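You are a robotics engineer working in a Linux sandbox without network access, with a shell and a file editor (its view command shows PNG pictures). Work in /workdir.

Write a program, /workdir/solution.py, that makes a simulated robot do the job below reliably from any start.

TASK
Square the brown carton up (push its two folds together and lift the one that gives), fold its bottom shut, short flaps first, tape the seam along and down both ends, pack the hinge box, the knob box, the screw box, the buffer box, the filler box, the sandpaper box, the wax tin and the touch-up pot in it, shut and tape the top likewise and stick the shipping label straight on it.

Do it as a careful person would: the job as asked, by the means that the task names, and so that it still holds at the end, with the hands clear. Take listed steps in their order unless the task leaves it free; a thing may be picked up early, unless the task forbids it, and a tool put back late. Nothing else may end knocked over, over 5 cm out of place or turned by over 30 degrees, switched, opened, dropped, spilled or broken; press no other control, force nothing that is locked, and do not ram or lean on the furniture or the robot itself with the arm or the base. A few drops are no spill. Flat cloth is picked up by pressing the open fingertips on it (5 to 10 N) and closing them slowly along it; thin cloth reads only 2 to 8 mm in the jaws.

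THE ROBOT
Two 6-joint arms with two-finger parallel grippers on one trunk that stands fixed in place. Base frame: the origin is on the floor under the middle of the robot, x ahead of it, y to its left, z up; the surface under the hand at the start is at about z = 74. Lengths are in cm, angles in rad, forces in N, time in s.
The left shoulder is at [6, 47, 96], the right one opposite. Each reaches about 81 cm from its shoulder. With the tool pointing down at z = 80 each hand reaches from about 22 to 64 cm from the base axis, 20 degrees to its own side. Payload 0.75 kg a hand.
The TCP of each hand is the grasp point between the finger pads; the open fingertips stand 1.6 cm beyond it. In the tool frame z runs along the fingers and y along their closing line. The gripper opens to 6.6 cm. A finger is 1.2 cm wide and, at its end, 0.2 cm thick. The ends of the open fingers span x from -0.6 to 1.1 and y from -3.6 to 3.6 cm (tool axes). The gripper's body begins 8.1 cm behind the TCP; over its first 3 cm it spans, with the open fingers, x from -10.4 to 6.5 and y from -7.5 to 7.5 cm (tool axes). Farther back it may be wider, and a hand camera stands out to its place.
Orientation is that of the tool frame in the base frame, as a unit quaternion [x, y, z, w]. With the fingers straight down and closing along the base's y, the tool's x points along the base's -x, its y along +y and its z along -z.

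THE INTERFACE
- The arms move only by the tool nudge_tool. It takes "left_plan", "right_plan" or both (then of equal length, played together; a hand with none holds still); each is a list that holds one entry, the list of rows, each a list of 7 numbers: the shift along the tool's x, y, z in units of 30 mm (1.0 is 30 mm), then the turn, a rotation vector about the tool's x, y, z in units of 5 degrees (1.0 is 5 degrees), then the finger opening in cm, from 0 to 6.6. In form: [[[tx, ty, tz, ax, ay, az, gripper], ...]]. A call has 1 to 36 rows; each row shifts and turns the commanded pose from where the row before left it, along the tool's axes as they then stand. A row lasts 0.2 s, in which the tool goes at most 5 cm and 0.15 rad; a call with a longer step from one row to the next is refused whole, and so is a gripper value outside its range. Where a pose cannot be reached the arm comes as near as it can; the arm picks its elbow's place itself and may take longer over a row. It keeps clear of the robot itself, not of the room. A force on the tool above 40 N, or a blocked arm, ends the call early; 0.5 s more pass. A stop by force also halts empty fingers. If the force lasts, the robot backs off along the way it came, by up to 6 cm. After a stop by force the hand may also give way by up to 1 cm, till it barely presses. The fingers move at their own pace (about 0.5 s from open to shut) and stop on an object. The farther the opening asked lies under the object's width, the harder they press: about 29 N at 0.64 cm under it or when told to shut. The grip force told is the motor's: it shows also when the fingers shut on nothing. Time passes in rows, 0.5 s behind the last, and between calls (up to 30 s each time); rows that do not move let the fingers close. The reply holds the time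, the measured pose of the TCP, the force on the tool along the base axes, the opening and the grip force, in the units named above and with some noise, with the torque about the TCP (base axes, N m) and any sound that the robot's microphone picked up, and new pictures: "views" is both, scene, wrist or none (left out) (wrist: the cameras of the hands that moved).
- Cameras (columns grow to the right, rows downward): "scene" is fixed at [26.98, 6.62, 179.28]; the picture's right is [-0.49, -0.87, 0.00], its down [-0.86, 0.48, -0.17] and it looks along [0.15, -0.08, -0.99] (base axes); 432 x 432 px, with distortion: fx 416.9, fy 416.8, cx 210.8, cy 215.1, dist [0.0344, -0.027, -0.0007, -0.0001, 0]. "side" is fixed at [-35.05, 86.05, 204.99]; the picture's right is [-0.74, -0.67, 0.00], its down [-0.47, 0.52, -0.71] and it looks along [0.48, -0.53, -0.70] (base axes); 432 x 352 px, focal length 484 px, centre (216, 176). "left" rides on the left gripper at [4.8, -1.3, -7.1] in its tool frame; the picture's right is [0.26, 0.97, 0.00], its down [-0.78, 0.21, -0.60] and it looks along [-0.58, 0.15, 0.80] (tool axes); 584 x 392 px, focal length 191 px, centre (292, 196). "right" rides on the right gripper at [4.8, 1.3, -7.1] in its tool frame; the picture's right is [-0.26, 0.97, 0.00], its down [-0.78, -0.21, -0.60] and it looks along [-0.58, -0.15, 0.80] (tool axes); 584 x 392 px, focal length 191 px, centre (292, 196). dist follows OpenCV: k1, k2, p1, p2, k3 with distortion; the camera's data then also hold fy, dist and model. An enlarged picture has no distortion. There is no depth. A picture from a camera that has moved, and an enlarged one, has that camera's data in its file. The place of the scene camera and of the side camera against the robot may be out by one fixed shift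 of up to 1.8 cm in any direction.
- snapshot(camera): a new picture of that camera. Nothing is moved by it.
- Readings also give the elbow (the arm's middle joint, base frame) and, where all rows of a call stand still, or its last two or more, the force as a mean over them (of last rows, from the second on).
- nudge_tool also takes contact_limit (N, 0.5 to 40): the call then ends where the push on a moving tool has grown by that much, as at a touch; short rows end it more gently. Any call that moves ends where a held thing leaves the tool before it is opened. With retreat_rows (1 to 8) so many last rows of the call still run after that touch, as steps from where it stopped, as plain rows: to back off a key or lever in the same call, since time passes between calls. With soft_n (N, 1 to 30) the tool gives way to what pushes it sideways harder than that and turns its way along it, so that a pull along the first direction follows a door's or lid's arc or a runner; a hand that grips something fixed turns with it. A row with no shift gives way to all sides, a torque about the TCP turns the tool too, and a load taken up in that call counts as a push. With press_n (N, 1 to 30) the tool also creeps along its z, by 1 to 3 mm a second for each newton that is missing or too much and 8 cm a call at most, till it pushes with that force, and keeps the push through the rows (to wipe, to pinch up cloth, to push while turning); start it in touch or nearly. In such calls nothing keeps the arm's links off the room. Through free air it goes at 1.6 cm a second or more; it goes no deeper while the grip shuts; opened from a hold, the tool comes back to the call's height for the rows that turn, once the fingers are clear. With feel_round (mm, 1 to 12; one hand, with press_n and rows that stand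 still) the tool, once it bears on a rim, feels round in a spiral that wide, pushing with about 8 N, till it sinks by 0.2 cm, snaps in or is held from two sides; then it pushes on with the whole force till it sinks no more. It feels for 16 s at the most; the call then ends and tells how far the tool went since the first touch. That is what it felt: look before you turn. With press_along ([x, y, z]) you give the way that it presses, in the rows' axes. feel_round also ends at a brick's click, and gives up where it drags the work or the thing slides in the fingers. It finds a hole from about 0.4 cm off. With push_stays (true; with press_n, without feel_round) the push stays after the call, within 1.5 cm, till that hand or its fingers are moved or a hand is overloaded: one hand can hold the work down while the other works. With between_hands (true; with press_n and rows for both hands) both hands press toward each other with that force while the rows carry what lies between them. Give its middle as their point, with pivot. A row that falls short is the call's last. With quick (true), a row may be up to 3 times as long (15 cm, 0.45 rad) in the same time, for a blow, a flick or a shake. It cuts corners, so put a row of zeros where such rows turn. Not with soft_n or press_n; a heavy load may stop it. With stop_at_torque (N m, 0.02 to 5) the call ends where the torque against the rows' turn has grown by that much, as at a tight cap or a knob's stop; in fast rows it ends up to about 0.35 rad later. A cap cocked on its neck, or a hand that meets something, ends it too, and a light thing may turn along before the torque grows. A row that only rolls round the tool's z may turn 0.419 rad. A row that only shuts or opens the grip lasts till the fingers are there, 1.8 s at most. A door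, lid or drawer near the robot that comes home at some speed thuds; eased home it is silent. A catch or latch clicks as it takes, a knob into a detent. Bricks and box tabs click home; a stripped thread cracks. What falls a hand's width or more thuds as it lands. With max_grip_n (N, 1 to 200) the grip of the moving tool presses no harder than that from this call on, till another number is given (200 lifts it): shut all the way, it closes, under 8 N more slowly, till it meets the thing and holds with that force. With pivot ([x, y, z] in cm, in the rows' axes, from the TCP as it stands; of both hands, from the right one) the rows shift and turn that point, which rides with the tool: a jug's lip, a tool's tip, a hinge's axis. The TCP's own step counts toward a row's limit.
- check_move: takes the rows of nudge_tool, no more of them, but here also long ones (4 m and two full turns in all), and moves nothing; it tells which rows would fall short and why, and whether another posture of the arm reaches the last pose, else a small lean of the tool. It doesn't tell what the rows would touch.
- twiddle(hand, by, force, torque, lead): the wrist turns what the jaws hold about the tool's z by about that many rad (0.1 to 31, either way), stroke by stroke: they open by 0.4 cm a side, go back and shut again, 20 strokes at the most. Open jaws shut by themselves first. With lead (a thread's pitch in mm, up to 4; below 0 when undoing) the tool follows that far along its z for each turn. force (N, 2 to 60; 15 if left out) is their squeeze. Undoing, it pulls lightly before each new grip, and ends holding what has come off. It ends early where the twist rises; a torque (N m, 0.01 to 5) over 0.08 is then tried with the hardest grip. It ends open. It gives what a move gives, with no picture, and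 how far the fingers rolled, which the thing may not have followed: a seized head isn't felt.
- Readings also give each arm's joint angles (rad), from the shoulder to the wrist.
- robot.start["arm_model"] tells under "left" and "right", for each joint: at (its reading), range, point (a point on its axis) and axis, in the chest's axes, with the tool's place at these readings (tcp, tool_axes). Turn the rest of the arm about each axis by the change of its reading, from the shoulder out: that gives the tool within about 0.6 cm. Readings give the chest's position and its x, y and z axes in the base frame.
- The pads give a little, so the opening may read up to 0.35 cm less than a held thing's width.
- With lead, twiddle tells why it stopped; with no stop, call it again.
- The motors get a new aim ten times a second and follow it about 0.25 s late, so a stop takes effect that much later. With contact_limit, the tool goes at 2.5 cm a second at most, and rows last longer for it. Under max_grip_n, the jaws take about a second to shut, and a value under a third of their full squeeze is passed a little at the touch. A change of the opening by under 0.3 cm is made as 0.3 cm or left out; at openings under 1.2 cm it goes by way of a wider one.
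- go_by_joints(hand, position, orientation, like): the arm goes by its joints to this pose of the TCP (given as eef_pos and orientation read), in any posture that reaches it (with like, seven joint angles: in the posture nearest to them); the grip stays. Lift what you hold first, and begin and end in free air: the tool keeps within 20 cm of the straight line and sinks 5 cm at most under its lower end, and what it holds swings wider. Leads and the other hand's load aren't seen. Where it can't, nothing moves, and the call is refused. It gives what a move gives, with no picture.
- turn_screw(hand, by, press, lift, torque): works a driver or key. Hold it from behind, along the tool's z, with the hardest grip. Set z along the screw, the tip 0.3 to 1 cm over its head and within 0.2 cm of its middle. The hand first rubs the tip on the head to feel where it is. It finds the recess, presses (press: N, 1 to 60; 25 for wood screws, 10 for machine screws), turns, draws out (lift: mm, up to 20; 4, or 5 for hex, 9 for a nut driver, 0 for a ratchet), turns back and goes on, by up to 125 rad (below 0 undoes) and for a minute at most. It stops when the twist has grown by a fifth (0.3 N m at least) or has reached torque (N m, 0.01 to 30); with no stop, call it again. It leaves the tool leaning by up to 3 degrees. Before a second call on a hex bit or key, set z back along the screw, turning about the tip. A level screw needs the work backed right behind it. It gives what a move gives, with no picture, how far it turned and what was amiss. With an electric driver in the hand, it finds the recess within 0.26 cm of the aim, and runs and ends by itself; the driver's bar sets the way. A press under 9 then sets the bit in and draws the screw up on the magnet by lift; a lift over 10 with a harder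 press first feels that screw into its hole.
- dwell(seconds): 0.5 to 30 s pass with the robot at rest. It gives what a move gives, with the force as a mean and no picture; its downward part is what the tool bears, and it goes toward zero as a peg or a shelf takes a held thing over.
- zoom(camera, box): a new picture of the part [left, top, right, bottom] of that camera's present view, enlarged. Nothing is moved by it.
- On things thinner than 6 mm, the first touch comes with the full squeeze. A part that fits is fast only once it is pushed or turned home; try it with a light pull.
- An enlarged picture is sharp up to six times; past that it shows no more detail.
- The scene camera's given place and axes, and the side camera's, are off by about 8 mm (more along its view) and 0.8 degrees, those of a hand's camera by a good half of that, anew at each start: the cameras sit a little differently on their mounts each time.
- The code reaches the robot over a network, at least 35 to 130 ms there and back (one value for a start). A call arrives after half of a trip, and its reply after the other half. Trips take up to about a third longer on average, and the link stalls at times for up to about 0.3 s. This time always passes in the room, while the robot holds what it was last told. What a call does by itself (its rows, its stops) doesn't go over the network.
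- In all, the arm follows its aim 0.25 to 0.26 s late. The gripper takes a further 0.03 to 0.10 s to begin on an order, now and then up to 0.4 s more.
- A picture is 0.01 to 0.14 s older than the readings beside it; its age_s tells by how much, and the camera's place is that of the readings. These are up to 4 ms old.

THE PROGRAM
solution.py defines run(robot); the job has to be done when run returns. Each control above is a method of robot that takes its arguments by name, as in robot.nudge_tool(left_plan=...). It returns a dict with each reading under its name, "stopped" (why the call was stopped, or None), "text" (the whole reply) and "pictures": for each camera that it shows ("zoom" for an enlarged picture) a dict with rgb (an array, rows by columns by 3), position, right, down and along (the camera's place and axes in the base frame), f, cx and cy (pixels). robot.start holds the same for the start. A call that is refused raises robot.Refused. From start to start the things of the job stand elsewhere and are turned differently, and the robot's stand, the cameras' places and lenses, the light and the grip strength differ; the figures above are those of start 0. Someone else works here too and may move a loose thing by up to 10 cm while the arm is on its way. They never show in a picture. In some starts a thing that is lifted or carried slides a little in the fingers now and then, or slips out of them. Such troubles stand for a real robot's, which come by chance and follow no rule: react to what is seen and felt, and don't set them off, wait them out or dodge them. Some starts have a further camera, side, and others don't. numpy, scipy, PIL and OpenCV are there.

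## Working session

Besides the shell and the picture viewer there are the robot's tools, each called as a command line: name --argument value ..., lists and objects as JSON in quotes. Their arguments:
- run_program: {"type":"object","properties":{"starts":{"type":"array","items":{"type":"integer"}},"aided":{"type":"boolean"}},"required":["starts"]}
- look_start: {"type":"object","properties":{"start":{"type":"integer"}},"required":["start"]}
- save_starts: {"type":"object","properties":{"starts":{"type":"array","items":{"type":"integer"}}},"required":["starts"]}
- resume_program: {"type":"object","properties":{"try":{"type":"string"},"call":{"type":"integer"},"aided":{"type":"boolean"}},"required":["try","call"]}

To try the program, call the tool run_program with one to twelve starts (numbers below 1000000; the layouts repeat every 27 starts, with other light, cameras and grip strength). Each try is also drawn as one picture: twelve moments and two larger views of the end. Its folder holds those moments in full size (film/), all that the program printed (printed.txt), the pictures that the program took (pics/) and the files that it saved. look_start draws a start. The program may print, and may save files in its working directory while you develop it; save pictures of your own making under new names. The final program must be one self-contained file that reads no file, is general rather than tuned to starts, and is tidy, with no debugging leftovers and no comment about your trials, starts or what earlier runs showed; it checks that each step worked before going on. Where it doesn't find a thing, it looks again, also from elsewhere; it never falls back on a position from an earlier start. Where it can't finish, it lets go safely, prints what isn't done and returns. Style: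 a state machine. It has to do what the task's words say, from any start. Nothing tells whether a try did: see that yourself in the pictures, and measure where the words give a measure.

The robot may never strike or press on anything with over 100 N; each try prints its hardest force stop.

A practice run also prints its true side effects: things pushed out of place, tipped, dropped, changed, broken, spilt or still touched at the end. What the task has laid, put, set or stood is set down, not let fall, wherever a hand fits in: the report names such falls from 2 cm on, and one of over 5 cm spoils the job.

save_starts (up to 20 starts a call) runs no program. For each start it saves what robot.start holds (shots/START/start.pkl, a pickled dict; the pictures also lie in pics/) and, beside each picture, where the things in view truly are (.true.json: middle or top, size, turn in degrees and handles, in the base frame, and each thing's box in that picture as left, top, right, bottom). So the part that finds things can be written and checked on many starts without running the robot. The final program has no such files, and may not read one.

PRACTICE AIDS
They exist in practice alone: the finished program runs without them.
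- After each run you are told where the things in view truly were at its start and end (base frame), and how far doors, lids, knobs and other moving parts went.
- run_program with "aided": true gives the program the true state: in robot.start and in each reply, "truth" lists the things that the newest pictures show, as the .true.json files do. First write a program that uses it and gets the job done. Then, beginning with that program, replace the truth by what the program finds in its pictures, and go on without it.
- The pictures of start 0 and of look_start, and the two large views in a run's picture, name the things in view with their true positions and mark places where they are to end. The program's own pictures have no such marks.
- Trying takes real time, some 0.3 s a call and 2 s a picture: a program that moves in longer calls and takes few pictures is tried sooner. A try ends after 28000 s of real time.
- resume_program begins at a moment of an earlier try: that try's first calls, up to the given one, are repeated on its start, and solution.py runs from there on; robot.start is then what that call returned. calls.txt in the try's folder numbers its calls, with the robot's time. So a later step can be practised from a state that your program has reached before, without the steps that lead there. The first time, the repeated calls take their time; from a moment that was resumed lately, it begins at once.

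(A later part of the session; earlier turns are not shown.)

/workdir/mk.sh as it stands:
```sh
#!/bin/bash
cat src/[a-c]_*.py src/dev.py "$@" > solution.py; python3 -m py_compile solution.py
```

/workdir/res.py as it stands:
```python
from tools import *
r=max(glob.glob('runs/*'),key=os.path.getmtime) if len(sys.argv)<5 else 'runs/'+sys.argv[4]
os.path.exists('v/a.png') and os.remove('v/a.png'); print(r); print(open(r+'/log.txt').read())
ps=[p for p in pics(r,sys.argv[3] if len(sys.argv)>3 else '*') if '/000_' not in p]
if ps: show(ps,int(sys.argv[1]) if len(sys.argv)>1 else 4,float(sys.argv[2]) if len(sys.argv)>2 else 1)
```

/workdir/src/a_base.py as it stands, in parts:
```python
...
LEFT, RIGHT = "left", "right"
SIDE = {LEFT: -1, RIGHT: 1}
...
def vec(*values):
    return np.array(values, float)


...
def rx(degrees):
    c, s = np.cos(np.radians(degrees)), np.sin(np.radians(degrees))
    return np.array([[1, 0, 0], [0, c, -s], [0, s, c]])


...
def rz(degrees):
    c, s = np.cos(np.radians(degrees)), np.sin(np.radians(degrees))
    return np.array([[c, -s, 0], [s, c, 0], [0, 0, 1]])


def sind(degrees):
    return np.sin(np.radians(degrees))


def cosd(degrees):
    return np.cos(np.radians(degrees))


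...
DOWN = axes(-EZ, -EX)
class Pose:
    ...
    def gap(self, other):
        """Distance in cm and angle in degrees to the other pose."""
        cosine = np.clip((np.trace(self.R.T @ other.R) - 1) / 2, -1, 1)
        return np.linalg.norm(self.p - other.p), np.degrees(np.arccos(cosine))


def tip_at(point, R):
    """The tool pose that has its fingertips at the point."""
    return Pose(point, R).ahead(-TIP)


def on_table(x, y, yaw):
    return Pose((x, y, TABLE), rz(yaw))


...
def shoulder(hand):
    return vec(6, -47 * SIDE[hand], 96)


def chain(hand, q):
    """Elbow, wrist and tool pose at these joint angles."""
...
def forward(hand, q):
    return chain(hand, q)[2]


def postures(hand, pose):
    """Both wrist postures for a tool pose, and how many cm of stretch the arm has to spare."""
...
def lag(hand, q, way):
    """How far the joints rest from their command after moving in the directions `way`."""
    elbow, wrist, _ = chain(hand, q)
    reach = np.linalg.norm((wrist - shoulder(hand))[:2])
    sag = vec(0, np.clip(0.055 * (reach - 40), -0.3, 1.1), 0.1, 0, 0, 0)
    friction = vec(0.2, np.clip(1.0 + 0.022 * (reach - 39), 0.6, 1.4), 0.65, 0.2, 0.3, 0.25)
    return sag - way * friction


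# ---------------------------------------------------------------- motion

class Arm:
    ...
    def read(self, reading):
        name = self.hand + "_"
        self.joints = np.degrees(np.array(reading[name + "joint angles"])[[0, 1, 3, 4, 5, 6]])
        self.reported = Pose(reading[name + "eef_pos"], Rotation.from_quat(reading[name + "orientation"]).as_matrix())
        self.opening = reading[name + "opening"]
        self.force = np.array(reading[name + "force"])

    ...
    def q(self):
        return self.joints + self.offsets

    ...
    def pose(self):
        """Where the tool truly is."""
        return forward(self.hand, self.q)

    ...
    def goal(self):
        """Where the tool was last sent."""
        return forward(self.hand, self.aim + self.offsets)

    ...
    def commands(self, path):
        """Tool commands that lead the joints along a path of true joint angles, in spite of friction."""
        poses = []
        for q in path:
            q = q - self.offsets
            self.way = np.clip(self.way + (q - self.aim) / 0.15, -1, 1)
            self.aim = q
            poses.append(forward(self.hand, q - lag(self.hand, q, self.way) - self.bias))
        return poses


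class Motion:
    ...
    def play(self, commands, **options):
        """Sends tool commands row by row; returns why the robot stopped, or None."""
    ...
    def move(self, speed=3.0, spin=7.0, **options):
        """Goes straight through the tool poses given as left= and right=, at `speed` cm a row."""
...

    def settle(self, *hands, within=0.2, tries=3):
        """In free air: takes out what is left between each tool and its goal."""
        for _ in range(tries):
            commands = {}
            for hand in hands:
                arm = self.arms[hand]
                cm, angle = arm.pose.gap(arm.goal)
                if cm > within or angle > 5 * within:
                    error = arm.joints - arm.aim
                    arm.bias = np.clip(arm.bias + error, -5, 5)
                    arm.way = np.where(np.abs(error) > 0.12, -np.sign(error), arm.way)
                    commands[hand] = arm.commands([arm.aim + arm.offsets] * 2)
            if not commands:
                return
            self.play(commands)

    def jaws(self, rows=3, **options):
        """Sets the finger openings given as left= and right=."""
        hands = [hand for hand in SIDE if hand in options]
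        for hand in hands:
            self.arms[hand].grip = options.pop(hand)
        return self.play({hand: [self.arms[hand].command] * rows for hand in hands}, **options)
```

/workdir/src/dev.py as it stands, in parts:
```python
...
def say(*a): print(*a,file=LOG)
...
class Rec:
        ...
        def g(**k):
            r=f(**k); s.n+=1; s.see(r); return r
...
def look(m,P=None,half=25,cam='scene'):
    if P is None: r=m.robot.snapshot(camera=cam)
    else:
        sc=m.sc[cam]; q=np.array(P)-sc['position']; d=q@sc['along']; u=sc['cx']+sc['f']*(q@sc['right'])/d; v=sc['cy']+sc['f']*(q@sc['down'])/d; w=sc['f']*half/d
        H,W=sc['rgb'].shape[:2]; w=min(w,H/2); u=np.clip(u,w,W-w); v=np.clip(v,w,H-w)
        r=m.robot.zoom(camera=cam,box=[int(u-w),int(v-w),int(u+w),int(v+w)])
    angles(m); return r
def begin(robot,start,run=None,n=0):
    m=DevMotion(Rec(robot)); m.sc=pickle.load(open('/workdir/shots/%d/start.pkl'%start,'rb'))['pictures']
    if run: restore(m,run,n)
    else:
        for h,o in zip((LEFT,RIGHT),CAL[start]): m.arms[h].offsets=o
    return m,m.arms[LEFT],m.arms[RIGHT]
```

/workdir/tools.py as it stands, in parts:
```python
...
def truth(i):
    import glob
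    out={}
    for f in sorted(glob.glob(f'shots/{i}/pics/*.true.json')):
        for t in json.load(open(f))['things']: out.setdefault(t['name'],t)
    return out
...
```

View /workdir/start0/pics/000_scene.png

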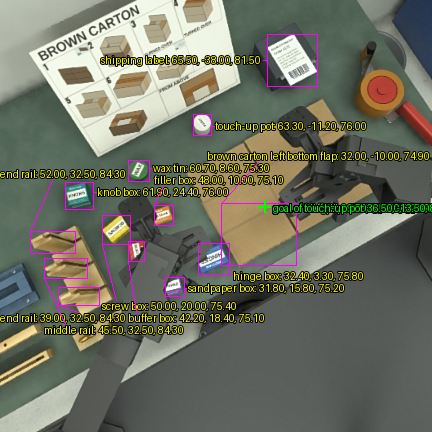

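```bash
cd /workdir; python3 -c "
from tools import *
for k,t in truth(2).items(): print({a:b for a,b in t.items() if a not in('box',)})
for i in range(27):
    t=truth(i); c=t.get('brown carton'); g=t.get('red tape gun'); l=t.get('shipping label')
    print(i, c and (c['centre'][:2],c['yaw']), g and (g['centre'][:2],g['yaw']), l and (l['centre'][:2],l['yaw']))
"
```

```text
{'name': 'brown carton', 'centre': [41.0, -3.5, 74.2], 'size': [24.0, 10.1, 0.4], 'yaw': -90.0, 'tilt': 0, 'foot_top_z': [74.0, 74.3]}
{'name': 'hinge box', 'centre': [37.1, 13.9, 75.8], 'size': [7.0, 4.8, 3.6], 'yaw': -92.0, 'tilt': 0, 'foot_top_z': [74.0, 77.6]}
{'name': 'brown carton inside', 'top': [36.5, -3.5, 82.8], 'size': [22.8, 15.8], 'yaw': -90.0}
{'name': 'knob box', 'centre': [27.5, 25.7, 76.0], 'size': [5.0, 4.8, 4.0], 'yaw': 158.0, 'tilt': 0, 'foot_top_z': [74.0, 78.0]}
{'name': 'screw box', 'centre': [65.2, 21.4, 75.4], 'size': [5.8, 4.0, 2.8], 'yaw': -83.0, 'tilt': 0, 'foot_top_z': [74.0, 76.8]}
{'name': 'buffer box', 'centre': [35.7, 29.5, 75.1], 'size': [5.5, 3.8, 2.2], 'yaw': -169.0, 'tilt': 0, 'foot_top_z': [74.0, 76.2]}
{'name': 'filler box', 'centre': [52.3, 16.1, 75.1], 'size': [7.0, 3.4, 2.2], 'yaw': -78.0, 'tilt': 0, 'foot_top_z': [74.0, 76.2]}
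{'name': 'sandpaper box', 'centre': [47.8, 30.5, 75.2], 'size': [7.0, 4.8, 2.5], 'yaw': -45.0, 'tilt': 0, 'foot_top_z': [74.0, 76.5]}
{'name': 'wax tin', 'centre': [61.5, -5.5, 75.3], 'size': [5.0, 5.0, 2.6], 'yaw': -15.0, 'tilt': 0, 'foot_top_z': [74.0, 76.6]}
{'name': 'touch-up pot', 'centre': [36.5, 22.1, 76.0], 'size': [4.4, 4.4, 4.0], 'yaw': -11.0, 'tilt': 0, 'foot_top_z': [74.0, 78.0]}
{'name': 'shipping label', 'centre': [65.5, -28.0, 81.5], 'size': [7.6, 11.4, 0.0], 'yaw': -90.0, 'tilt': 0, 'foot_top_z': [81.4, 81.6]}
{'name': 'brown carton back bottom flap', 'centre': [31.6, -20.5, 75.2], 'handles': [[28.1, -24.4, 75.2]], 'moves': 'turns', 'axis': [0.0, -1.0, 0.0], 'pivot': [35.9, -20.5, 75.2], 'now': 0.0, 'shut_open': [90.0, 0.0]}
{'name': 'brown carton front bottom flap', 'centre': [31.6, -3.5, 74.2], 'handles': [[28.1, 0.4, 74.2]], 'moves': 'turns', 'axis': [0.0, 1.0, 0.0], 'pivot': [35.9, -3.5, 74.2], 'now': 0.0, 'shut_open': [90.0, 0.0]}
{'name': 'end rail', 'centre': [39.0, 42.5, 84.3], 'size': [4.0, 1.9, 19.0], 'yaw': -90.0, 'tilt': 0, 'foot_top_z': [74.8, 93.8]}
{'name': 'brown carton left bottom flap', 'centre': [32.0, 0.0, 74.9], 'handles': [[28.5, -2.7, 75.0]], 'moves': 'turns', 'axis': [0.0, -1.0, 0.03], 'pivot': [36.3, 0.0, 74.9], 'now': 0.0, 'shut_open': [90.0, 0.0]}
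{'name': 'brown carton back wall', 'centre': [41.0, -20.5, 75.2], 'moves': 'turns', 'axis': [-1.0, 0.0, 0.0], 'pivot': [41.0, -32.5, 75.0], 'now': 178.0, 'shut_open': [90.0, 0.0]}
0 ([41.0, -13.5], -90.0) None ([65.5, -38.0], -90.0)
1 ([41.0, -3.5], -90.0) None ([65.5, -28.0], -90.0)
2 ([41.0, -3.5], -90.0) None ([65.5, -28.0], -90.0)
3 ([36.4, -2.0], -87.0) None ([68.3, -30.4], -102.0)
4 ([35.8, -15.6], -90.0) None ([70.9, -40.3], -99.0)
5 ([38.2, -15.1], -81.0) None ([68.1, -35.9], -102.0)
6 ([46.0, 1.5], -90.0) None ([70.5, -23.0], -90.0)
7 ([42.2, 0.3], -74.0) None ([72.3, -22.3], -75.0)
8 ([44.8, -2.0], -85.0) None ([66.2, -26.3], -94.0)
9 ([41.1, -4.1], -85.0) None ([70.3, -30.8], -91.0)
10 ([41.0, -8.5], -90.0) None ([65.5, -33.0], -90.0)
11 ([42.6, 4.7], -88.0) None ([63.1, -15.3], -116.0)
12 ([33.9, -6.2], -82.0) None ([68.3, -25.3], -109.0)
13 ([41.0, -13.5], -90.0) None ([65.5, -38.0], -90.0)
14 ([41.0, -13.5], -90.0) None ([65.5, -38.0], -90.0)
15 ([46.0, 1.5], -90.0) None ([70.5, -23.0], -90.0)
16 ([41.0, 6.5], -90.0) None ([65.5, -18.0], -90.0)
17 ([38.6, -13.6], -91.0) None ([75.3, -38.0], -70.0)
18 ([42.7, -16.7], -81.0) None ([62.7, -37.4], -79.0)
19 ([35.4, -6.0], -86.0) None ([72.4, -24.8], -103.0)
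20 ([50.9, -4.2], -92.0) None ([72.2, -26.4], -120.0)
21 ([41.0, -8.5], -90.0) None ([65.5, -33.0], -90.0)
22 ([39.1, -2.8], -96.0) None ([61.6, -26.7], -89.0)
23 ([41.3, -1.5], -80.0) None ([66.2, -25.7], -92.0)
24 ([36.1, -1.8], -88.0) None ([63.0, -21.1], -108.0)
25 ([40.4, 8.6], -89.0) None ([65.8, -18.0], -84.0)
26 ([41.0, 6.5], -90.0) None ([65.5, -18.0], -90.0)
```

```bash
cd /workdir; python3 - <<'E'
s=open('src/a_base.py').read()
old=s[s.index('    elbow, wrist, _ = chain(hand, q)\n    reach'):s.index('# ---------------------------------------------------------------- motion')]
new='''    elbow, wrist, tool = chain(hand, q)
    outward = rz(SIDE[hand] * q[0])[:, 0]
    load = (0.5 * elbow + 0.6 * wrist + 0.3 * tool.p - 1.4 * shoulder(hand)) @ outward / 50
    sag = vec(0, 1.16 * load - 0.27, 0.05, 0, 0.1, 0)
    friction = vec(0.15, 0.33 + 0.79 * abs(load), 0.55, 0.22, 0.3, 0.27)
    return sag - 0.85 * way * friction


'''
s=s.replace(old,new)
old=s[s.index('    def settle('):s.index('    def jaws(')]
new='''    def settle(self, *hands, within=0.25, tries=3):
        """In free air: takes out what is left between each tool and its goal."""
        for _ in range(tries):
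            commands = {}
            for hand in hands:
                arm = self.arms[hand]
                cm, angle = arm.pose.gap(arm.goal)
                error = arm.joints - arm.aim
                if cm > 1.5 or angle > 3:
                    arm.command = forward(hand, arm.joints - lag(hand, arm.joints, arm.way))
                    arm.bias = np.zeros(6)
                elif cm > within or angle > 5 * within:
                    arm.bias = np.clip(arm.bias + 0.8 * error, -2, 2)
                else:
                    continue
                arm.way = np.where(np.abs(error) > 0.3, -0.8 * np.sign(error), arm.way)
                commands[hand] = arm.commands([arm.aim + arm.offsets] * 2)
            if not commands:
                return
            self.play(commands)

'''
s=s.replace(old,new)
s=s.replace('''            self.aim = q
''','''            self.bias *= np.exp(-np.abs(q - self.aim).max() / 25)
            self.aim = q
''')
open('src/a_base.py','w').write(s)
E
cat > exp/e3.py <<'E'
def run(robot):
    m,L,R=begin(robot,2)
    K=on_table(41,-3.5,0); c=K@vec(0,-6,8)
    RL=K.R@rx(-28)@DOWN; RR=K.R@rx(20)@DOWN
    L.grip=R.grip=0
    A=K@vec(2,12,.0); B=K@vec(0,-12,.3); C=K@vec(1,-29,.0)
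    m.move(left=tip_at(A+vec(0,1.2,12),RL),right=tip_at(C+vec(0,-1.5,12),RR),speed=4)
    m.move(left=tip_at(A+vec(0,1.2,3),RL),right=tip_at(C+vec(0,-1.5,3),RR))
    m.settle(LEFT,RIGHT)
    m.move(left=tip_at(A+vec(0,1.2,1.2),RL),right=tip_at(C+vec(0,-1.5,1.2),RR),speed=1)
    m.move(left=tip_at(A+vec(0,1.2,-.5),RL),right=tip_at(C+vec(0,-1.5,-.5),RR),speed=.5)
    look(m,c,32)
    m.move(left=tip_at(A+vec(0,0,-.3),RL),right=tip_at(C+vec(0,0,-.3),RR),speed=.5)
    m.move(left=tip_at(A+vec(0,-.5,-.3),RL),right=tip_at(C+vec(0,1,-.1),RR),speed=.5)
    look(m,c,32)
    m.move(left=tip_at(A+vec(0,-1,-.3),RL),right=tip_at(C+vec(0,2,.1),RR),speed=.5)
    look(m,c,32)
    def arc(a,r=15.): return tip_at(B+K.R@vec(1,-r*cosd(a),r*sind(a)),K.R@rx(20+a*.45)@DOWN)
    for a0,a1 in((0,15),(15,45),(45,70)):
        m.move(right=[arc(a) for a in np.arange(a0+3,a1+1,3)],speed=1.5)
        look(m,c,32)
E
./mk.sh exp/e3.py
```

```text
(no output)
```

run_program --starts '[2]' --aided true

```text
start 2: the program ran to its end; ended at 19 s after 18 calls; force stops 0; side effects: kit carton right is still touched; kit carton left is still touched; picture: runs/013_start2/film.png
truly, at the start (base frame, cm): brown carton middle [41.0, -3.5, 74.2], turned -90.0 degrees; hinge box middle [37.1, 13.9, 75.8], turned -92.0 degrees; brown carton inside top [36.5, -3.5, 82.8], turned -90.0 degrees; knob box middle [27.5, 25.7, 76.0], turned 158.0 degrees; screw box middle [65.2, 21.4, 75.4], turned -83.0 degrees; buffer box middle [35.7, 29.5, 75.1], turned -169.0 degrees; filler box middle [52.3, 16.1, 75.1], turned -78.0 degrees; sandpaper box middle [47.8, 30.5, 75.2], turned -45.0 degrees; wax tin middle [61.5, -5.5, 75.3], turned -15.0 degrees; touch-up pot middle [36.5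, 22.1, 76.0], turned -11.0 degrees; shipping label middle [65.5, -28.0, 81.5], turned -90.0 degrees; brown carton back bottom flap middle [31.6, -20.5, 75.2], turned to 0.0 degrees (shut 90.0, open 0.0); brown carton front bottom flap middle [31.6, -3.5, 74.2], turned to 0.0 degrees (shut 90.0, open 0.0); end rail middle [39.0, 42.5, 84.3], turned -90.0 degrees; brown carton left bottom flap middle [32.0, 0.0, 74.9], turned to 0.0 degrees (shut 90.0, open 0.0); brown carton back wall middle [41.0, -20.5, 75.2], turned to 178.0 degrees (shut 90.0, open 0.0)
truly, at the end (base frame, cm): brown carton middle [40.7, -4.3, 77.4], turned -91.0 degrees; hinge box middle [37.1, 13.9, 75.8], turned -92.0 degrees; brown carton inside top [36.1, -2.0, 85.7], turned -91.0 degrees; knob box middle [27.5, 25.7, 76.0], turned 158.0 degrees; screw box middle [65.2, 21.4, 75.4], turned -83.0 degrees; buffer box middle [35.7, 29.5, 75.1], turned -169.0 degrees; filler box middle [52.3, 16.1, 75.1], turned -78.0 degrees; sandpaper box middle [47.8, 30.5, 75.2], turned -45.0 degrees; wax tin middle [61.5, -5.5, 75.3], turned -15.0 degrees; touch-up pot middle [36.5, 22.1, 76.0], turned -11.0 degrees; shipping label middle [65.5, -28.0, 81.5], turned -90.0 degrees; brown carton right wall middle [40.4, -19.5, 88.4], turned to 50.5 degrees (shut 90.0, open 0.0); brown carton right top flap middle [49.4, -19.6, 88.5], turned to -0.0 degrees (shut 90.0, open 0.0); brown carton left wall middle [40.7, 4.0, 82.3], turned to 50.5 degrees (shut 90.0, open 0.0); brown carton left top flap middle [49.7, 3.9, 82.4], turned to 0.0 degrees (shut 90.0, open 0.0); brown carton right bottom flap middle [31.4, -19.4, 88.3], turned to -0.0 degrees (shut 90.0, open 0.0)
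truly, parts that move: brown carton back bottom flap turns from 90 (shut) to 0 (open) degrees: 0 at the start, 0 to 0 on the way, 0 at the end; brown carton front bottom flap turns from 90 (shut) to 0 (open) degrees: 0 at the start, 0 to 0 on the way, 0 at the end; brown carton left bottom flap turns from 90 (shut) to 0 (open) degrees: 0 at the start, 0 to 0 on the way, 0 at the end; brown carton back wall turns from 90 (shut) to 0 (open) degrees: 178 at the start, 125.8 to 178 on the way, 125.8 at the end; brown carton right wall turns from 90 (shut) to 0 (open) degrees: 2 at the start, 2 to 54.6 on the way, 50.5 at the end; brown carton left wall turns from 90 (shut) to 0 (open) degrees: 2 at the start, 2 to 54.6 on the way, 50.5 at the end; brown carton left top flap turns from 90 (shut) to 0 (open) degrees: 0 at the start, 0 to 0 on the way, 0 at the end; brown carton right top flap turns from 90 (shut) to 0 (open) degrees: -0 at the start, -0 to -0 on the way, -0 at the end
```

```bash
cd /workdir; python3 res.py 3 1
```

```text
runs/013_start2
1 2.0  l tip [43. 9.8 86.4] err [0. 0.1 0.4] F [1 -1 2] g 0.00 r tip [41.8 -33.8 86.3] err [-0.2 0.2 0.3] F [2 0 3] g 0.00
2 3.3  l tip [43.2 9.7 77.5] err [0.1 0. 0.5] F [2 0 3] g 0.00 r tip [42. -33.7 77.4] err [-0. 0.3 0.4] F [2 -1 2] g 0.00
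3 4.3  l tip [43.1 9.7 77.3] err [0.1 -0. 0.3] F [0 0 3] g 0.00 r tip [41.9 -34. 76.9] err [-0.1 -0. -0.1] F [-2 0 3] g 0.00
4 5.4  l tip [43. 9.7 76.9] err [-0. 0. -0.1] F [-3 2 2] g 0.00
5 6.4  l tip [42.8 9.8 75.1] err [-0.2 0.1 -0.1] F [-4 4 3] g 0.00 r tip [41.9 -34. 75.2] err [-0.1 0. 0. ] F [-2 0 2] g 0.00
6 8.0  l tip [43.2 9.5 73.7] err [0.2 -0.2 0.2] F [-7 5 4] g 0.00 r tip [42. -33.8 73.6] err [-0. 0.2 0.1] F [-5 0 3] g 0.00
    left top flap 0 | left wall 2 | right top flap -0 | right wall 2 brown carton [41.0, -3.5, 74.2] yaw -90.0 tilt 0 red tape gun [44.9, -46.1, 76.9] yaw 10.0 tilt 0
8 9.6  l tip [43.4 8.9 73.6] err [0.4 0.4 -0.1] F [-7 12 3] g 0.00 r tip [42.5 -32.9 73.8] err [0.5 -0.4 0.1] F [-6 -8 2] g 0.00
9 10.8  l tip [43.7 8.9 73.6] err [0.7 0.9 -0.1] F [-9 18 6] g 0.00 r tip [42.5 -32.9 73.8] err [0.5 -1.3 -0.1] F [-5 -17 3] g 0.00
    back wall 178 | left top flap 0 | left wall 2 | right top flap -0 | right wall 2 brown carton [41.3, -3.2, 74.2] yaw -90.0 tilt 0
11 12.2  l tip [44. 9. 73.6] err [1. 1.5 -0.1] F [-10 26 10] g 0.00 r tip [43. -32.7 74. ] err [0.9 -2.2 -0.1] F [-2 -25 0] g 0.00
    back wall 177 | left top flap 0 | left wall 3 | right top flap -0 | right wall 3 brown carton [41.7, -3.1, 74.2] yaw -90.0 tilt 0
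13 14.1  r tip [42.5 -32. 78. ] err [0.5 -1.9 -0.2] F [5 -23 -1] g 0.00
    back wall 164 | left top flap 0 | left wall 16 | right top flap -0 | right wall 16 brown carton [41.6, -2.9, 74.2] yaw -91.0 tilt 0
15 16.9  r tip [42.4 -26.2 85.3] err [0.3 -0.1 0.4] F [-1 -5 -1] g 0.00
    back wall 126 | left top flap 0 | left wall 54 | right top flap -0 | right wall 54 brown carton [41.3, -3.8, 74.2] yaw -91.0 tilt 0
17 19.3  r tip [42.1 -20.9 88.7] err [0.1 -0.1 0.4] F [-6 -4 1] g 0.00
    left top flap 0 | left wall 52 | right bottom flap -0 | right top flap -0 | right wall 52 brown carton [40.7, -4.3, 77.3] yaw -91.0 tilt 15
```

View /workdir/v/a.png

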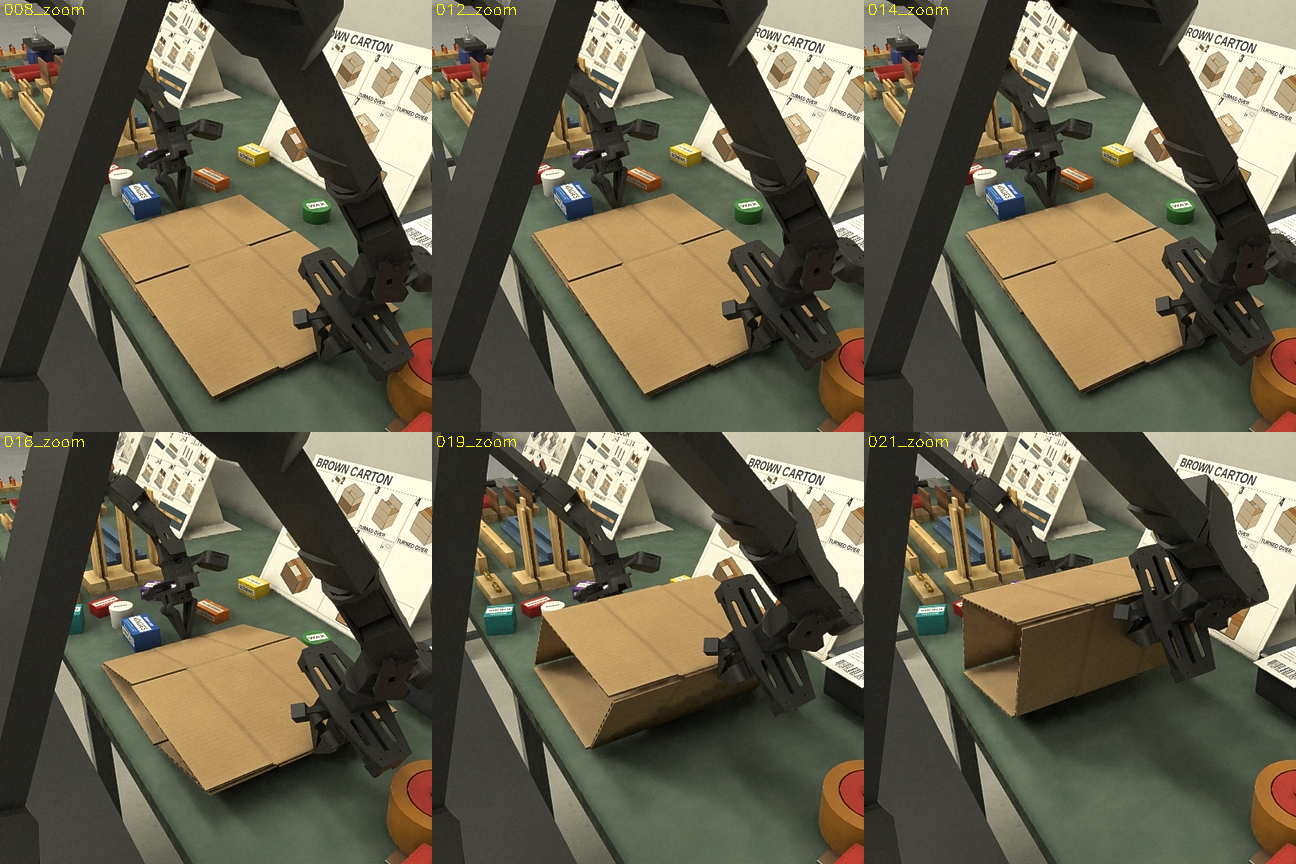

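```bash
cd /workdir; cat > exp/e3.py <<'E'
def run(robot):
    m,L,R=begin(robot,2,'013_start2',13)
    K=on_table(41.5,-3.2,0); c=K@vec(0,-6,8)
    B=K@vec(0,-12,.3)
    def arc(a,r=17.,back=0):
        C=B+K.R@vec(.5,-r*cosd(a),r*sind(a)); Rr=K.R@rx(20-a*.35)@DOWN
        side=K.R@rx(1-a*.35)
        return tip_at(C+side@vec(0,-.4-back,-min(2,.6+a*.03)),Rr)
    m.move(right=[arc(a,back=-.6) for a in np.arange(18,46,3)],speed=1.5)
    look(m,c,32)
    m.move(right=[arc(a,back=-.3) for a in np.arange(48,91,3)],speed=1.5)
    look(m,c,32)
    m.move(right=[arc(a) for a in np.arange(87,59,-3)]+[arc(60,back=3)],speed=1.5)
    look(m,c,32)
    m.robot.dwell(seconds=10)
    look(m,c,32)
E
./mk.sh exp/e3.py
```

```text
(no output)
```

resume_program --try "013_start2" --call 13 --aided true

```text
start 2: the program ran to its end; ended at 35 s after 8 calls; force stops 0; side effects: none; picture: runs/014_start2/film.png
truly, at the start (base frame, cm): brown carton middle [41.0, -3.5, 74.2], turned -90.0 degrees; hinge box middle [37.1, 13.9, 75.8], turned -92.0 degrees; brown carton inside top [36.5, -3.5, 82.8], turned -90.0 degrees; knob box middle [27.5, 25.7, 76.0], turned 158.0 degrees; screw box middle [65.2, 21.4, 75.4], turned -83.0 degrees; buffer box middle [35.7, 29.5, 75.1], turned -169.0 degrees; filler box middle [52.3, 16.1, 75.1], turned -78.0 degrees; sandpaper box middle [47.8, 30.5, 75.2], turned -45.0 degrees; wax tin middle [61.5, -5.5, 75.3], turned -15.0 degrees; touch-up pot middle [36.5, 22.1, 76.0], turned -11.0 degrees; shipping label middle [65.5, -28.0, 81.5], turned -90.0 degrees; brown carton back bottom flap middle [31.6, -20.5, 75.2], turned to 0.0 degrees (shut 90.0, open 0.0); brown carton front bottom flap middle [31.6, -3.5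, 74.2], turned to 0.0 degrees (shut 90.0, open 0.0); end rail middle [39.0, 42.5, 84.3], turned -90.0 degrees; brown carton left bottom flap middle [32.0, 0.0, 74.9], turned to 0.0 degrees (shut 90.0, open 0.0); brown carton back wall middle [41.0, -20.5, 75.2], turned to 178.0 degrees (shut 90.0, open 0.0)
truly, at the end (base frame, cm): brown carton middle [40.9, -9.9, 74.2], turned -91.0 degrees; hinge box middle [37.1, 13.9, 75.8], turned -92.0 degrees; brown carton inside top [36.5, -9.8, 82.8], turned -91.0 degrees; knob box middle [27.5, 25.7, 76.0], turned 158.0 degrees; screw box middle [65.2, 21.4, 75.4], turned -83.0 degrees; buffer box middle [35.7, 29.5, 75.1], turned -169.0 degrees; filler box middle [52.3, 16.1, 75.1], turned -78.0 degrees; sandpaper box middle [47.8, 30.5, 75.2], turned -45.0 degrees; wax tin middle [61.5, -5.5, 75.3], turned -15.0 degrees; touch-up pot middle [36.5, 22.1, 76.0], turned -11.0 degrees; shipping label middle [65.5, -28.0, 81.5], turned -90.0 degrees; brown carton back wall middle [40.7, -23.3, 84.9], turned to 142.5 degrees (shut 90.0, open 0.0); brown carton back top flap middle [50.1, -23.5, 84.9], turned to 0.0 degrees (shut 90.0, open 0.0); brown carton right wall middle [40.6, -28.7, 79.4], turned to 37.5 degrees (shut 90.0, open 0.0); brown carton back bottom flap middle [31.3, -23.2, 84.9], turned to 0.0 degrees (shut 90.0, open 0.0); brown carton left wall middle [41.0, -4.5, 79.7], turned to 37.5 degrees (shut 90.0, open 0.0)
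truly, parts that move: brown carton back bottom flap turns from 90 (shut) to 0 (open) degrees: 0 at the start, 0 to 0 on the way, 0 at the end; brown carton front bottom flap turns from 90 (shut) to 0 (open) degrees: 0 at the start, 0 to 0 on the way, 0 at the end; brown carton left bottom flap turns from 90 (shut) to 0 (open) degrees: 0 at the start, 0 to 0 on the way, 0 at the end; brown carton back wall turns from 90 (shut) to 0 (open) degrees: 178 at the start, 74.2 to 178 on the way, 142.5 at the end; brown carton right wall turns from 90 (shut) to 0 (open) degrees: 2 at the start, 2 to 105.8 on the way, 37.5 at the end; brown carton left wall turns from 90 (shut) to 0 (open) degrees: 2 at the start, 2 to 105.8 on the way, 37.5 at the end; brown carton left top flap turns from 90 (shut) to 0 (open) degrees: 0 at the start, 0 to 0 on the way, -0 at the end; brown carton right top flap turns from 90 (shut) to 0 (open) degrees: -0 at the start, -0 to -0 on the way, -0 at the end
```

```bash
cd /workdir; python3 res.py 4 .8
```

```text
runs/014_start2
14 16.9  r tip [42.6 -28.6 85. ] err [0.6 -1. 0.6] F [-1 -12 2] g 0.00
    back wall 137 | left top flap 0 | left wall 43 | right top flap -0 | right wall 43 brown carton [41.5, -3.4, 74.2] yaw -91.0 tilt 0
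16 20.8  r tip [42.4 -16.5 90.4] err [0.3 -0.2 0.8] F [-7 -8 2] g 0.00
    back top flap 0 | back wall 74 | left top flap -0 | left wall 106 | right wall 106 brown carton [40.9, -10.1, 74.2] yaw -91.0 tilt 0
18 23.9  r tip [42.1 -27.6 89.6] err [0.1 -0.1 1.3] F [3 2 2] g 0.00
    back bottom flap 0 | back top flap 0 | back wall 129 | left wall 51 | right wall 51 brown carton [40.9, -9.9, 74.2] yaw -91.0 tilt 0
    back bottom flap 0 | back top flap 0 | back wall 142 | left wall 38 | right wall 38 brown carton [40.9, -9.9, 74.2] yaw -91.0 tilt 0
```

View /workdir/v/a.png

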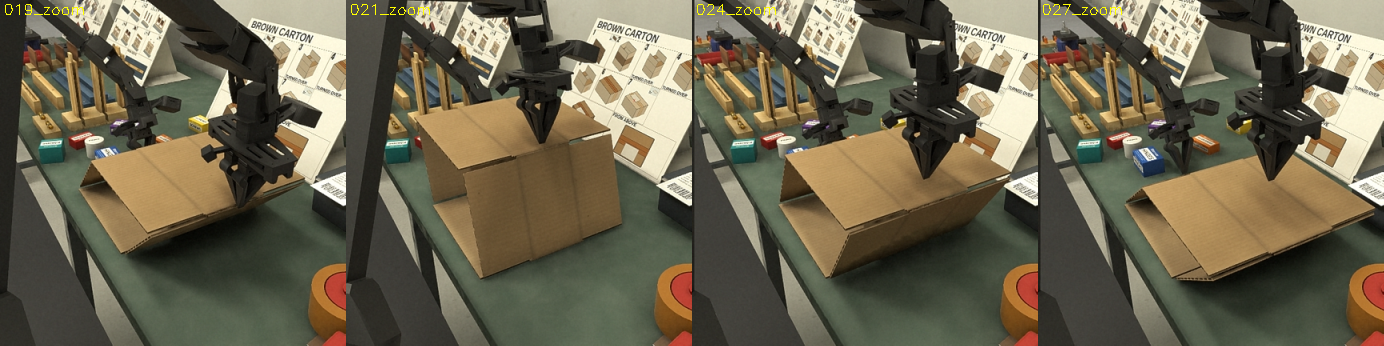

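```bash
cd /workdir; cat >> src/dev.py <<'E'
def series(m,key,waits,cam='scene'):
    out=[]
    for w in waits:
        if w: m.robot.dwell(seconds=w)
        r=m.robot.snapshot(camera=cam)
        out.append('%.1f:'%r['clock']+'/'.join('%.0f'%t['now'] for k in key for t in r['truth'] if t['name']=='brown carton '+k))
    say('series',key,*out)
E
cat > exp/e3.py <<'E'
def run(robot):
    m,L,R=begin(robot,2,'014_start2',16)
    series(m,['left wall'],[0,10,20])
    m.move(right=R.goal+vec(0,-5,7),speed=4.5)
    series(m,['left wall'],[0,0,0,.5,.5,1,1,2,4,8,20])
E
./mk.sh exp/e3.py; cat runs/014_start2/calls.txt | cut -c1-150
```

```text
1 2.0 s nudge_tool
2 3.3 s nudge_tool
3 4.3 s nudge_tool
4 5.4 s nudge_tool
5 6.4 s nudge_tool
6 8.0 s nudge_tool
7 8.1 s zoom
8 9.6 s nudge_tool
9 10.8 s nudge_tool
10 10.9 s zoom
11 12.2 s nudge_tool
12 12.4 s zoom
13 14.1 s nudge_tool
14 16.9 s nudge_tool
15 17.1 s zoom
16 20.8 s nudge_tool
17 20.9 s zoom
18 23.9 s nudge_tool
19 24.1 s zoom
20 34.7 s dwell
21 34.8 s zoom
```

resume_program --try "014_start2" --call 16 --aided true

```text
start 2: the program crashed; ended at 21 s after 1 calls; force stops 0; side effects: kit carton back is still touched; kit carton left is still touched; picture: runs/015_start2/film.png
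truly, at the start (base frame, cm): brown carton middle [41.0, -3.5, 74.2], turned -90.0 degrees; hinge box middle [37.1, 13.9, 75.8], turned -92.0 degrees; brown carton inside top [36.5, -3.5, 82.8], turned -90.0 degrees; knob box middle [27.5, 25.7, 76.0], turned 158.0 degrees; screw box middle [65.2, 21.4, 75.4], turned -83.0 degrees; buffer box middle [35.7, 29.5, 75.1], turned -169.0 degrees; filler box middle [52.3, 16.1, 75.1], turned -78.0 degrees; sandpaper box middle [47.8, 30.5, 75.2], turned -45.0 degrees; wax tin middle [61.5, -5.5, 75.3], turned -15.0 degrees; touch-up pot middle [36.5, 22.1, 76.0], turned -11.0 degrees; shipping label middle [65.5, -28.0, 81.5], turned -90.0 degrees; brown carton back bottom flap middle [31.6, -20.5, 75.2], turned to 0.0 degrees (shut 90.0, open 0.0); brown carton front bottom flap middle [31.6, -3.5, 74.2], turned to 0.0 degrees (shut 90.0, open 0.0); end rail middle [39.0, 42.5, 84.3], turned -90.0 degrees; brown carton left bottom flap middle [32.0, 0.0, 74.9], turned to 0.0 degrees (shut 90.0, open 0.0); brown carton back wall middle [41.0, -20.5, 75.2], turned to 178.0 degrees (shut 90.0, open 0.0)
truly, at the end (base frame, cm): brown carton middle [40.9, -10.1, 74.2], turned -91.0 degrees; hinge box middle [37.1, 13.9, 75.8], turned -92.0 degrees; brown carton inside top [36.5, -10.0, 82.8], turned -91.0 degrees; knob box middle [27.5, 25.7, 76.0], turned 158.0 degrees; screw box middle [65.2, 21.4, 75.4], turned -83.0 degrees; buffer box middle [35.7, 29.5, 75.1], turned -169.0 degrees; filler box middle [52.3, 16.1, 75.1], turned -78.0 degrees; sandpaper box middle [47.8, 30.5, 75.2], turned -45.0 degrees; wax tin middle [61.5, -5.5, 75.3], turned -15.0 degrees; touch-up pot middle [36.5, 22.1, 76.0], turned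 -11.0 degrees; shipping label middle [65.5, -28.0, 81.5], turned -90.0 degrees; brown carton left wall middle [41.2, 4.4, 82.5], turned to 105.5 degrees (shut 90.0, open 0.0); brown carton back wall middle [41.0, -5.5, 90.9], turned to 74.5 degrees (shut 90.0, open 0.0); brown carton left top flap middle [50.2, 4.2, 82.5], turned to -0.0 degrees (shut 90.0, open 0.0); brown carton right wall middle [40.8, -20.0, 82.6], turned to 105.5 degrees (shut 90.0, open 0.0); brown carton back top flap middle [50.4, -5.7, 90.9], turned to 0.0 degrees (shut 90.0, open 0.0)
truly, parts that move: brown carton back bottom flap turns from 90 (shut) to 0 (open) degrees: 0 at the start, 0 to 0 on the way, 0 at the end; brown carton front bottom flap turns from 90 (shut) to 0 (open) degrees: 0 at the start, 0 to 0 on the way, 0 at the end; brown carton left bottom flap turns from 90 (shut) to 0 (open) degrees: 0 at the start, 0 to 0 on the way, 0 at the end; brown carton back wall turns from 90 (shut) to 0 (open) degrees: 178 at the start, 74.2 to 178 on the way, 74.5 at the end; brown carton left wall turns from 90 (shut) to 0 (open) degrees: 16.1 at the start, 16.1 to 105.8 on the way, 105.5 at the end; brown carton right wall turns from 90 (shut) to 0 (open) degrees: 16.1 at the start, 16.1 to 105.8 on the way, 105.5 at the end; brown carton left top flap turns from 90 (shut) to 0 (open) degrees: 0 at the start, 0 to 0 on the way, -0 at the end; brown carton right bottom flap turns from 90 (shut) to 0 (open) degrees: -0 at the start, -0 to -0 on the way, -0 at the end
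Traceback (most recent call last):
  File "solution.py", line 416, in run
    series(m,['left wall'],[0,10,20])
    ~~~~~~^^^^^^^^^^^^^^^^^^^^^^^^^^^
  File "solution.py", line 412, in series
    out.append('%.1f:'%r['clock']+'/'.join('%.0f'%t['now'] for k in key for t in r['truth'] if t['name']=='brown carton '+k))
                       ~^^^^^^^^^
KeyError: 'clock'
```

```bash
cd /workdir; python3 res.py 4 .8
```

```text
runs/015_start2
```

```bash
cd /workdir; python3 - <<'E'
s=open('src/dev.py').read()
s=s.replace("""    out=[]
    for w in waits:
        if w: m.robot.dwell(seconds=w)
        r=m.robot.snapshot(camera=cam)
        out.append('%.1f:'%r['clock']""","""    out=[]; clock=m.reply['clock']
    for w in waits:
        if w: clock=m.robot.dwell(seconds=w)['clock']
        r=m.robot.snapshot(camera=cam); clock+=.13
        out.append('%.1f:'%clock""")
open('src/dev.py','w').write(s)
E
./mk.sh exp/e3.py
```

```text
(no output)
```

resume_program --try "014_start2" --call 16 --aided true

```text
start 2: the program ran to its end; ended at 97 s after 25 calls; force stops 0; side effects: none; picture: runs/016_start2/film.png
truly, at the start (base frame, cm): brown carton middle [41.0, -3.5, 74.2], turned -90.0 degrees; hinge box middle [37.1, 13.9, 75.8], turned -92.0 degrees; brown carton inside top [36.5, -3.5, 82.8], turned -90.0 degrees; knob box middle [27.5, 25.7, 76.0], turned 158.0 degrees; screw box middle [65.2, 21.4, 75.4], turned -83.0 degrees; buffer box middle [35.7, 29.5, 75.1], turned -169.0 degrees; filler box middle [52.3, 16.1, 75.1], turned -78.0 degrees; sandpaper box middle [47.8, 30.5, 75.2], turned -45.0 degrees; wax tin middle [61.5, -5.5, 75.3], turned -15.0 degrees; touch-up pot middle [36.5, 22.1, 76.0], turned -11.0 degrees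; shipping label middle [65.5, -28.0, 81.5], turned -90.0 degrees; brown carton back bottom flap middle [31.6, -20.5, 75.2], turned to 0.0 degrees (shut 90.0, open 0.0); brown carton front bottom flap middle [31.6, -3.5, 74.2], turned to 0.0 degrees (shut 90.0, open 0.0); end rail middle [39.0, 42.5, 84.3], turned -90.0 degrees; brown carton left bottom flap middle [32.0, 0.0, 74.9], turned to 0.0 degrees (shut 90.0, open 0.0); brown carton back wall middle [41.0, -20.5, 75.2], turned to 178.0 degrees (shut 90.0, open 0.0)
truly, at the end (base frame, cm): brown carton middle [40.9, -10.2, 74.2], turned -91.0 degrees; hinge box middle [37.1, 13.9, 75.8], turned -92.0 degrees; brown carton inside top [36.5, -10.1, 82.8], turned -91.0 degrees; knob box middle [27.5, 25.7, 76.0], turned 158.0 degrees; screw box middle [65.2, 21.4, 75.4], turned -83.0 degrees; buffer box middle [35.7, 29.5, 75.1], turned -169.0 degrees; filler box middle [52.3, 16.1, 75.1], turned -78.0 degrees; sandpaper box middle [47.8, 30.5, 75.2], turned -45.0 degrees; wax tin middle [61.5, -5.5, 75.3], turned -15.0 degrees; touch-up pot middle [36.5, 22.1, 76.0], turned -11.0 degrees; shipping label middle [65.5, -28.0, 81.5], turned -90.0 degrees; brown carton back wall middle [40.7, -22.2, 86.5], turned to 135.2 degrees (shut 90.0, open 0.0); brown carton left wall middle [41.1, -4.1, 80.5], turned to 44.8 degrees (shut 90.0, open 0.0); brown carton left top flap middle [50.1, -4.3, 80.5], turned to -0.0 degrees (shut 90.0, open 0.0); brown carton back top flap middle [50.0, -22.5, 86.5], turned to 0.0 degrees (shut 90.0, open 0.0); brown carton back bottom flap middle [31.3, -22.0, 86.5], turned to 0.0 degrees (shut 90.0, open 0.0)
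truly, parts that move: brown carton back bottom flap turns from 90 (shut) to 0 (open) degrees: 0 at the start, 0 to 0 on the way, 0 at the end; brown carton front bottom flap turns from 90 (shut) to 0 (open) degrees: 0 at the start, 0 to 0 on the way, 0 at the end; brown carton left bottom flap turns from 90 (shut) to 0 (open) degrees: 0 at the start, 0 to 0 on the way, 0 at the end; brown carton back wall turns from 90 (shut) to 0 (open) degrees: 178 at the start, 74.2 to 178 on the way, 135.2 at the end; brown carton left wall turns from 90 (shut) to 0 (open) degrees: 16.1 at the start, 16.1 to 105.8 on the way, 44.8 at the end; brown carton right wall turns from 90 (shut) to 0 (open) degrees: 16.1 at the start, 16.1 to 105.8 on the way, 105.4 at the end; brown carton left top flap turns from 90 (shut) to 0 (open) degrees: 0 at the start, 0 to 0 on the way, -0 at the end; brown carton right bottom flap turns from 90 (shut) to 0 (open) degrees: -0 at the start, -0 to -0 on the way, -0 at the end
```

```bash
cd /workdir; python3 res.py 4 .8
```

```text
runs/016_start2
series ['left wall'] 20.9:106 31.6:105 52.4:105
22 53.7  r tip [42.1 -21.1 96.7] err [0.1 0.2 0.1] F [7 6 1] g 0.00
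series ['left wall'] 53.8:45 54.0:45 54.1:45 55.4:45 56.6:45 58.4:45 60.2:45 63.0:45 67.8:45 76.6:45 97.4:45
```

```bash
cd /workdir; cat > exp/e4.py <<'E'
def run(robot):
    m,L,R=begin(robot,2)
    G=on_table(44.9,-46.1,10)
    for sgn in (1,):
        g=G@Pose((-4,-1.7,2.4),DOWN)
        say(postures(RIGHT,g))
        R.grip=5
        m.move(right=g+vec(0,0,14),speed=4)
        m.move(right=g+vec(0,0,5)); m.settle(RIGHT)
        m.move(right=g,speed=1.5)
        look(m,G.p,22)
        m.jaws(right=0,rows=5)
        look(m,G.p,22)
        m.move(right=g+vec(0,0,3),speed=1)
        look(m,G.p+vec(0,0,5),22)
        m.move(right=g+vec(0,0,15),speed=1.5)
        look(m,G.p+vec(0,0,12),22)
        r=m.robot.dwell(seconds=5); say(r['right_force'],r['right_wrist_torque'],r['right_gripper_force'])
        look(m,G.p+vec(0,0,12),22)
        look(m,cam='right')
        say(m.robot.truth['red tape gun'])
E
./mk.sh exp/e4.py
```

```text
(no output)
```

run_program --starts '[2]' --aided true

```text
start 2: the program ran to its end; ended at 18 s after 14 calls; force stops 0; side effects: kit gun is still touched; picture: runs/017_start2/film.png
truly, at the start (base frame, cm): brown carton middle [41.0, -3.5, 74.2], turned -90.0 degrees; hinge box middle [37.1, 13.9, 75.8], turned -92.0 degrees; brown carton inside top [36.5, -3.5, 82.8], turned -90.0 degrees; knob box middle [27.5, 25.7, 76.0], turned 158.0 degrees; screw box middle [65.2, 21.4, 75.4], turned -83.0 degrees; buffer box middle [35.7, 29.5, 75.1], turned -169.0 degrees; filler box middle [52.3, 16.1, 75.1], turned -78.0 degrees; sandpaper box middle [47.8, 30.5, 75.2], turned -45.0 degrees; wax tin middle [61.5, -5.5, 75.3], turned -15.0 degrees; touch-up pot middle [36.5, 22.1, 76.0], turned -11.0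 degrees; shipping label middle [65.5, -28.0, 81.5], turned -90.0 degrees; brown carton back bottom flap middle [31.6, -20.5, 75.2], turned to 0.0 degrees (shut 90.0, open 0.0); brown carton front bottom flap middle [31.6, -3.5, 74.2], turned to 0.0 degrees (shut 90.0, open 0.0); end rail middle [39.0, 42.5, 84.3], turned -90.0 degrees; brown carton left bottom flap middle [32.0, 0.0, 74.9], turned to 0.0 degrees (shut 90.0, open 0.0); brown carton back wall middle [41.0, -20.5, 75.2], turned to 178.0 degrees (shut 90.0, open 0.0)
truly, at the end (base frame, cm): brown carton middle [41.0, -3.5, 74.2], turned -90.0 degrees; hinge box middle [37.1, 13.9, 75.8], turned -92.0 degrees; brown carton inside top [36.5, -3.5, 82.8], turned -90.0 degrees; knob box middle [27.5, 25.7, 76.0], turned 158.0 degrees; screw box middle [65.2, 21.4, 75.4], turned -83.0 degrees; buffer box middle [35.7, 29.5, 75.1], turned -169.0 degrees; filler box middle [52.3, 16.1, 75.1], turned -78.0 degrees; sandpaper box middle [47.8, 30.5, 75.2], turned -45.0 degrees; wax tin middle [61.5, -5.5, 75.3], turned -15.0 degrees; touch-up pot middle [36.5, 22.1, 76.0], turned -11.0 degrees; shipping label middle [65.5, -28.0, 81.5], turned -90.0 degrees; red tape gun middle [44.0, -45.5, 88.2], turned 10.0 degrees; end rail middle [39.0, 42.5, 84.3], turned -90.0 degrees; middle rail middle [45.5, 42.5, 84.3], turned -90.0 degrees; brown carton right wall middle [41.0, -24.0, 74.5], turned to 2.0 degrees (shut 90.0, open 0.0); end rail middle [52.0, 42.5, 84.3], turned -90.0 degrees
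truly, parts that move: brown carton back bottom flap turns from 90 (shut) to 0 (open) degrees: 0 at the start, 0 to 0 on the way, 0 at the end; brown carton front bottom flap turns from 90 (shut) to 0 (open) degrees: 0 at the start, 0 to 0 on the way, 0 at the end; brown carton left bottom flap turns from 90 (shut) to 0 (open) degrees: 0 at the start, 0 to 0 on the way, 0 at the end; brown carton back wall turns from 90 (shut) to 0 (open) degrees: 178 at the start, 178 to 178 on the way, 178 at the end; brown carton right wall turns from 90 (shut) to 0 (open) degrees: 2 at the start, 2 to 2 on the way, 2 at the end; brown carton right bottom flap turns from 90 (shut) to 0 (open) degrees: -0 at the start, -0 to -0 on the way, -0 at the end; brown carton right top flap turns from 90 (shut) to 0 (open) degrees: -0 at the start, -0 to -0 on the way, -0 at the end
```

```bash
cd /workdir; python3 res.py 3 1
```

```text
runs/017_start2
([array([ -2.39,  24.44, 120.08,   0.  ,  35.48, -12.39]), array([  -2.39,   24.44,  120.08, -180.  ,  -35.48,  167.61])], np.float64(25.305297936714105))
1 2.6  r tip [41.2 -47.9 88.8] err [-0. 0.6 -0. ] F [-5 0 0] g 5.00
2 3.9  r tip [41.2 -47.9 79.9] err [-0. 0.5 0. ] F [1 0 3] g 5.00
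3 4.9  r tip [41.3 -48.4 79.9] err [-0. 0.1 0.1] F [-7 2 1] g 5.00
4 6.3  r tip [41.3 -48.3 74.8] err [0.1 0.1 0. ] F [0 1 3] g 5.00
    right bottom flap -0 | right top flap -0 | right wall 2 brown carton [41.0, -3.5, 74.2] yaw -90.0 tilt 0 red tape gun [44.9, -46.1, 76.9] yaw 10.0 tilt 0
6 8.3  r tip [41.3 -48.3 74.7] err [0. 0.1 -0.1] F [-3 0 4] g 2.20
    right bottom flap -0 | right top flap -0 | right wall 2 brown carton [41.0, -3.5, 74.2] yaw -90.0 tilt 0 red tape gun [44.9, -45.6, 76.9] yaw 8.0 tilt 0
8 9.7  r tip [40.9 -48.3 77.3] err [-0.3 0.1 -0.5] F [0 0 -9] g 2.18
    right bottom flap -0 | right top flap -0 | right wall 2 brown carton [41.0, -3.5, 74.2] yaw -90.0 tilt 0 red tape gun [44.5, -45.4, 78.8] yaw 10.0 tilt 8
10 12.1  r tip [41. -48.4 89.1] err [-0.3 0. -0.7] F [-1 0 -8] g 2.18
    right wall 2 brown carton [41.0, -3.5, 74.2] yaw -90.0 tilt 0 red tape gun [43.9, -45.5, 87.9] yaw 10.0 tilt 42
[2.9, -0.2, -8.4] [-0.1, 0.08, -0.01] 20.1
    right wall 2 brown carton [41.0, -3.5, 74.2] yaw -90.0 tilt 0 red tape gun [44.0, -45.5, 88.1] yaw 10.0 tilt 42
    right wall 2 brown carton [41.0, -3.5, 74.2] yaw -90.0 tilt 0 red tape gun [44.0, -45.5, 88.2] yaw 10.0 tilt 42
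{'name': 'red tape gun', 'centre': [44.0, -45.5, 88.2], 'size': [30.7, 12.5, 5.8], 'yaw': 10.0, 'tilt': 42, 'foot_top_z': [75.7, 100.6], 'handles': [[37.4, -48.4, 94.4]], 'n': 14}
```

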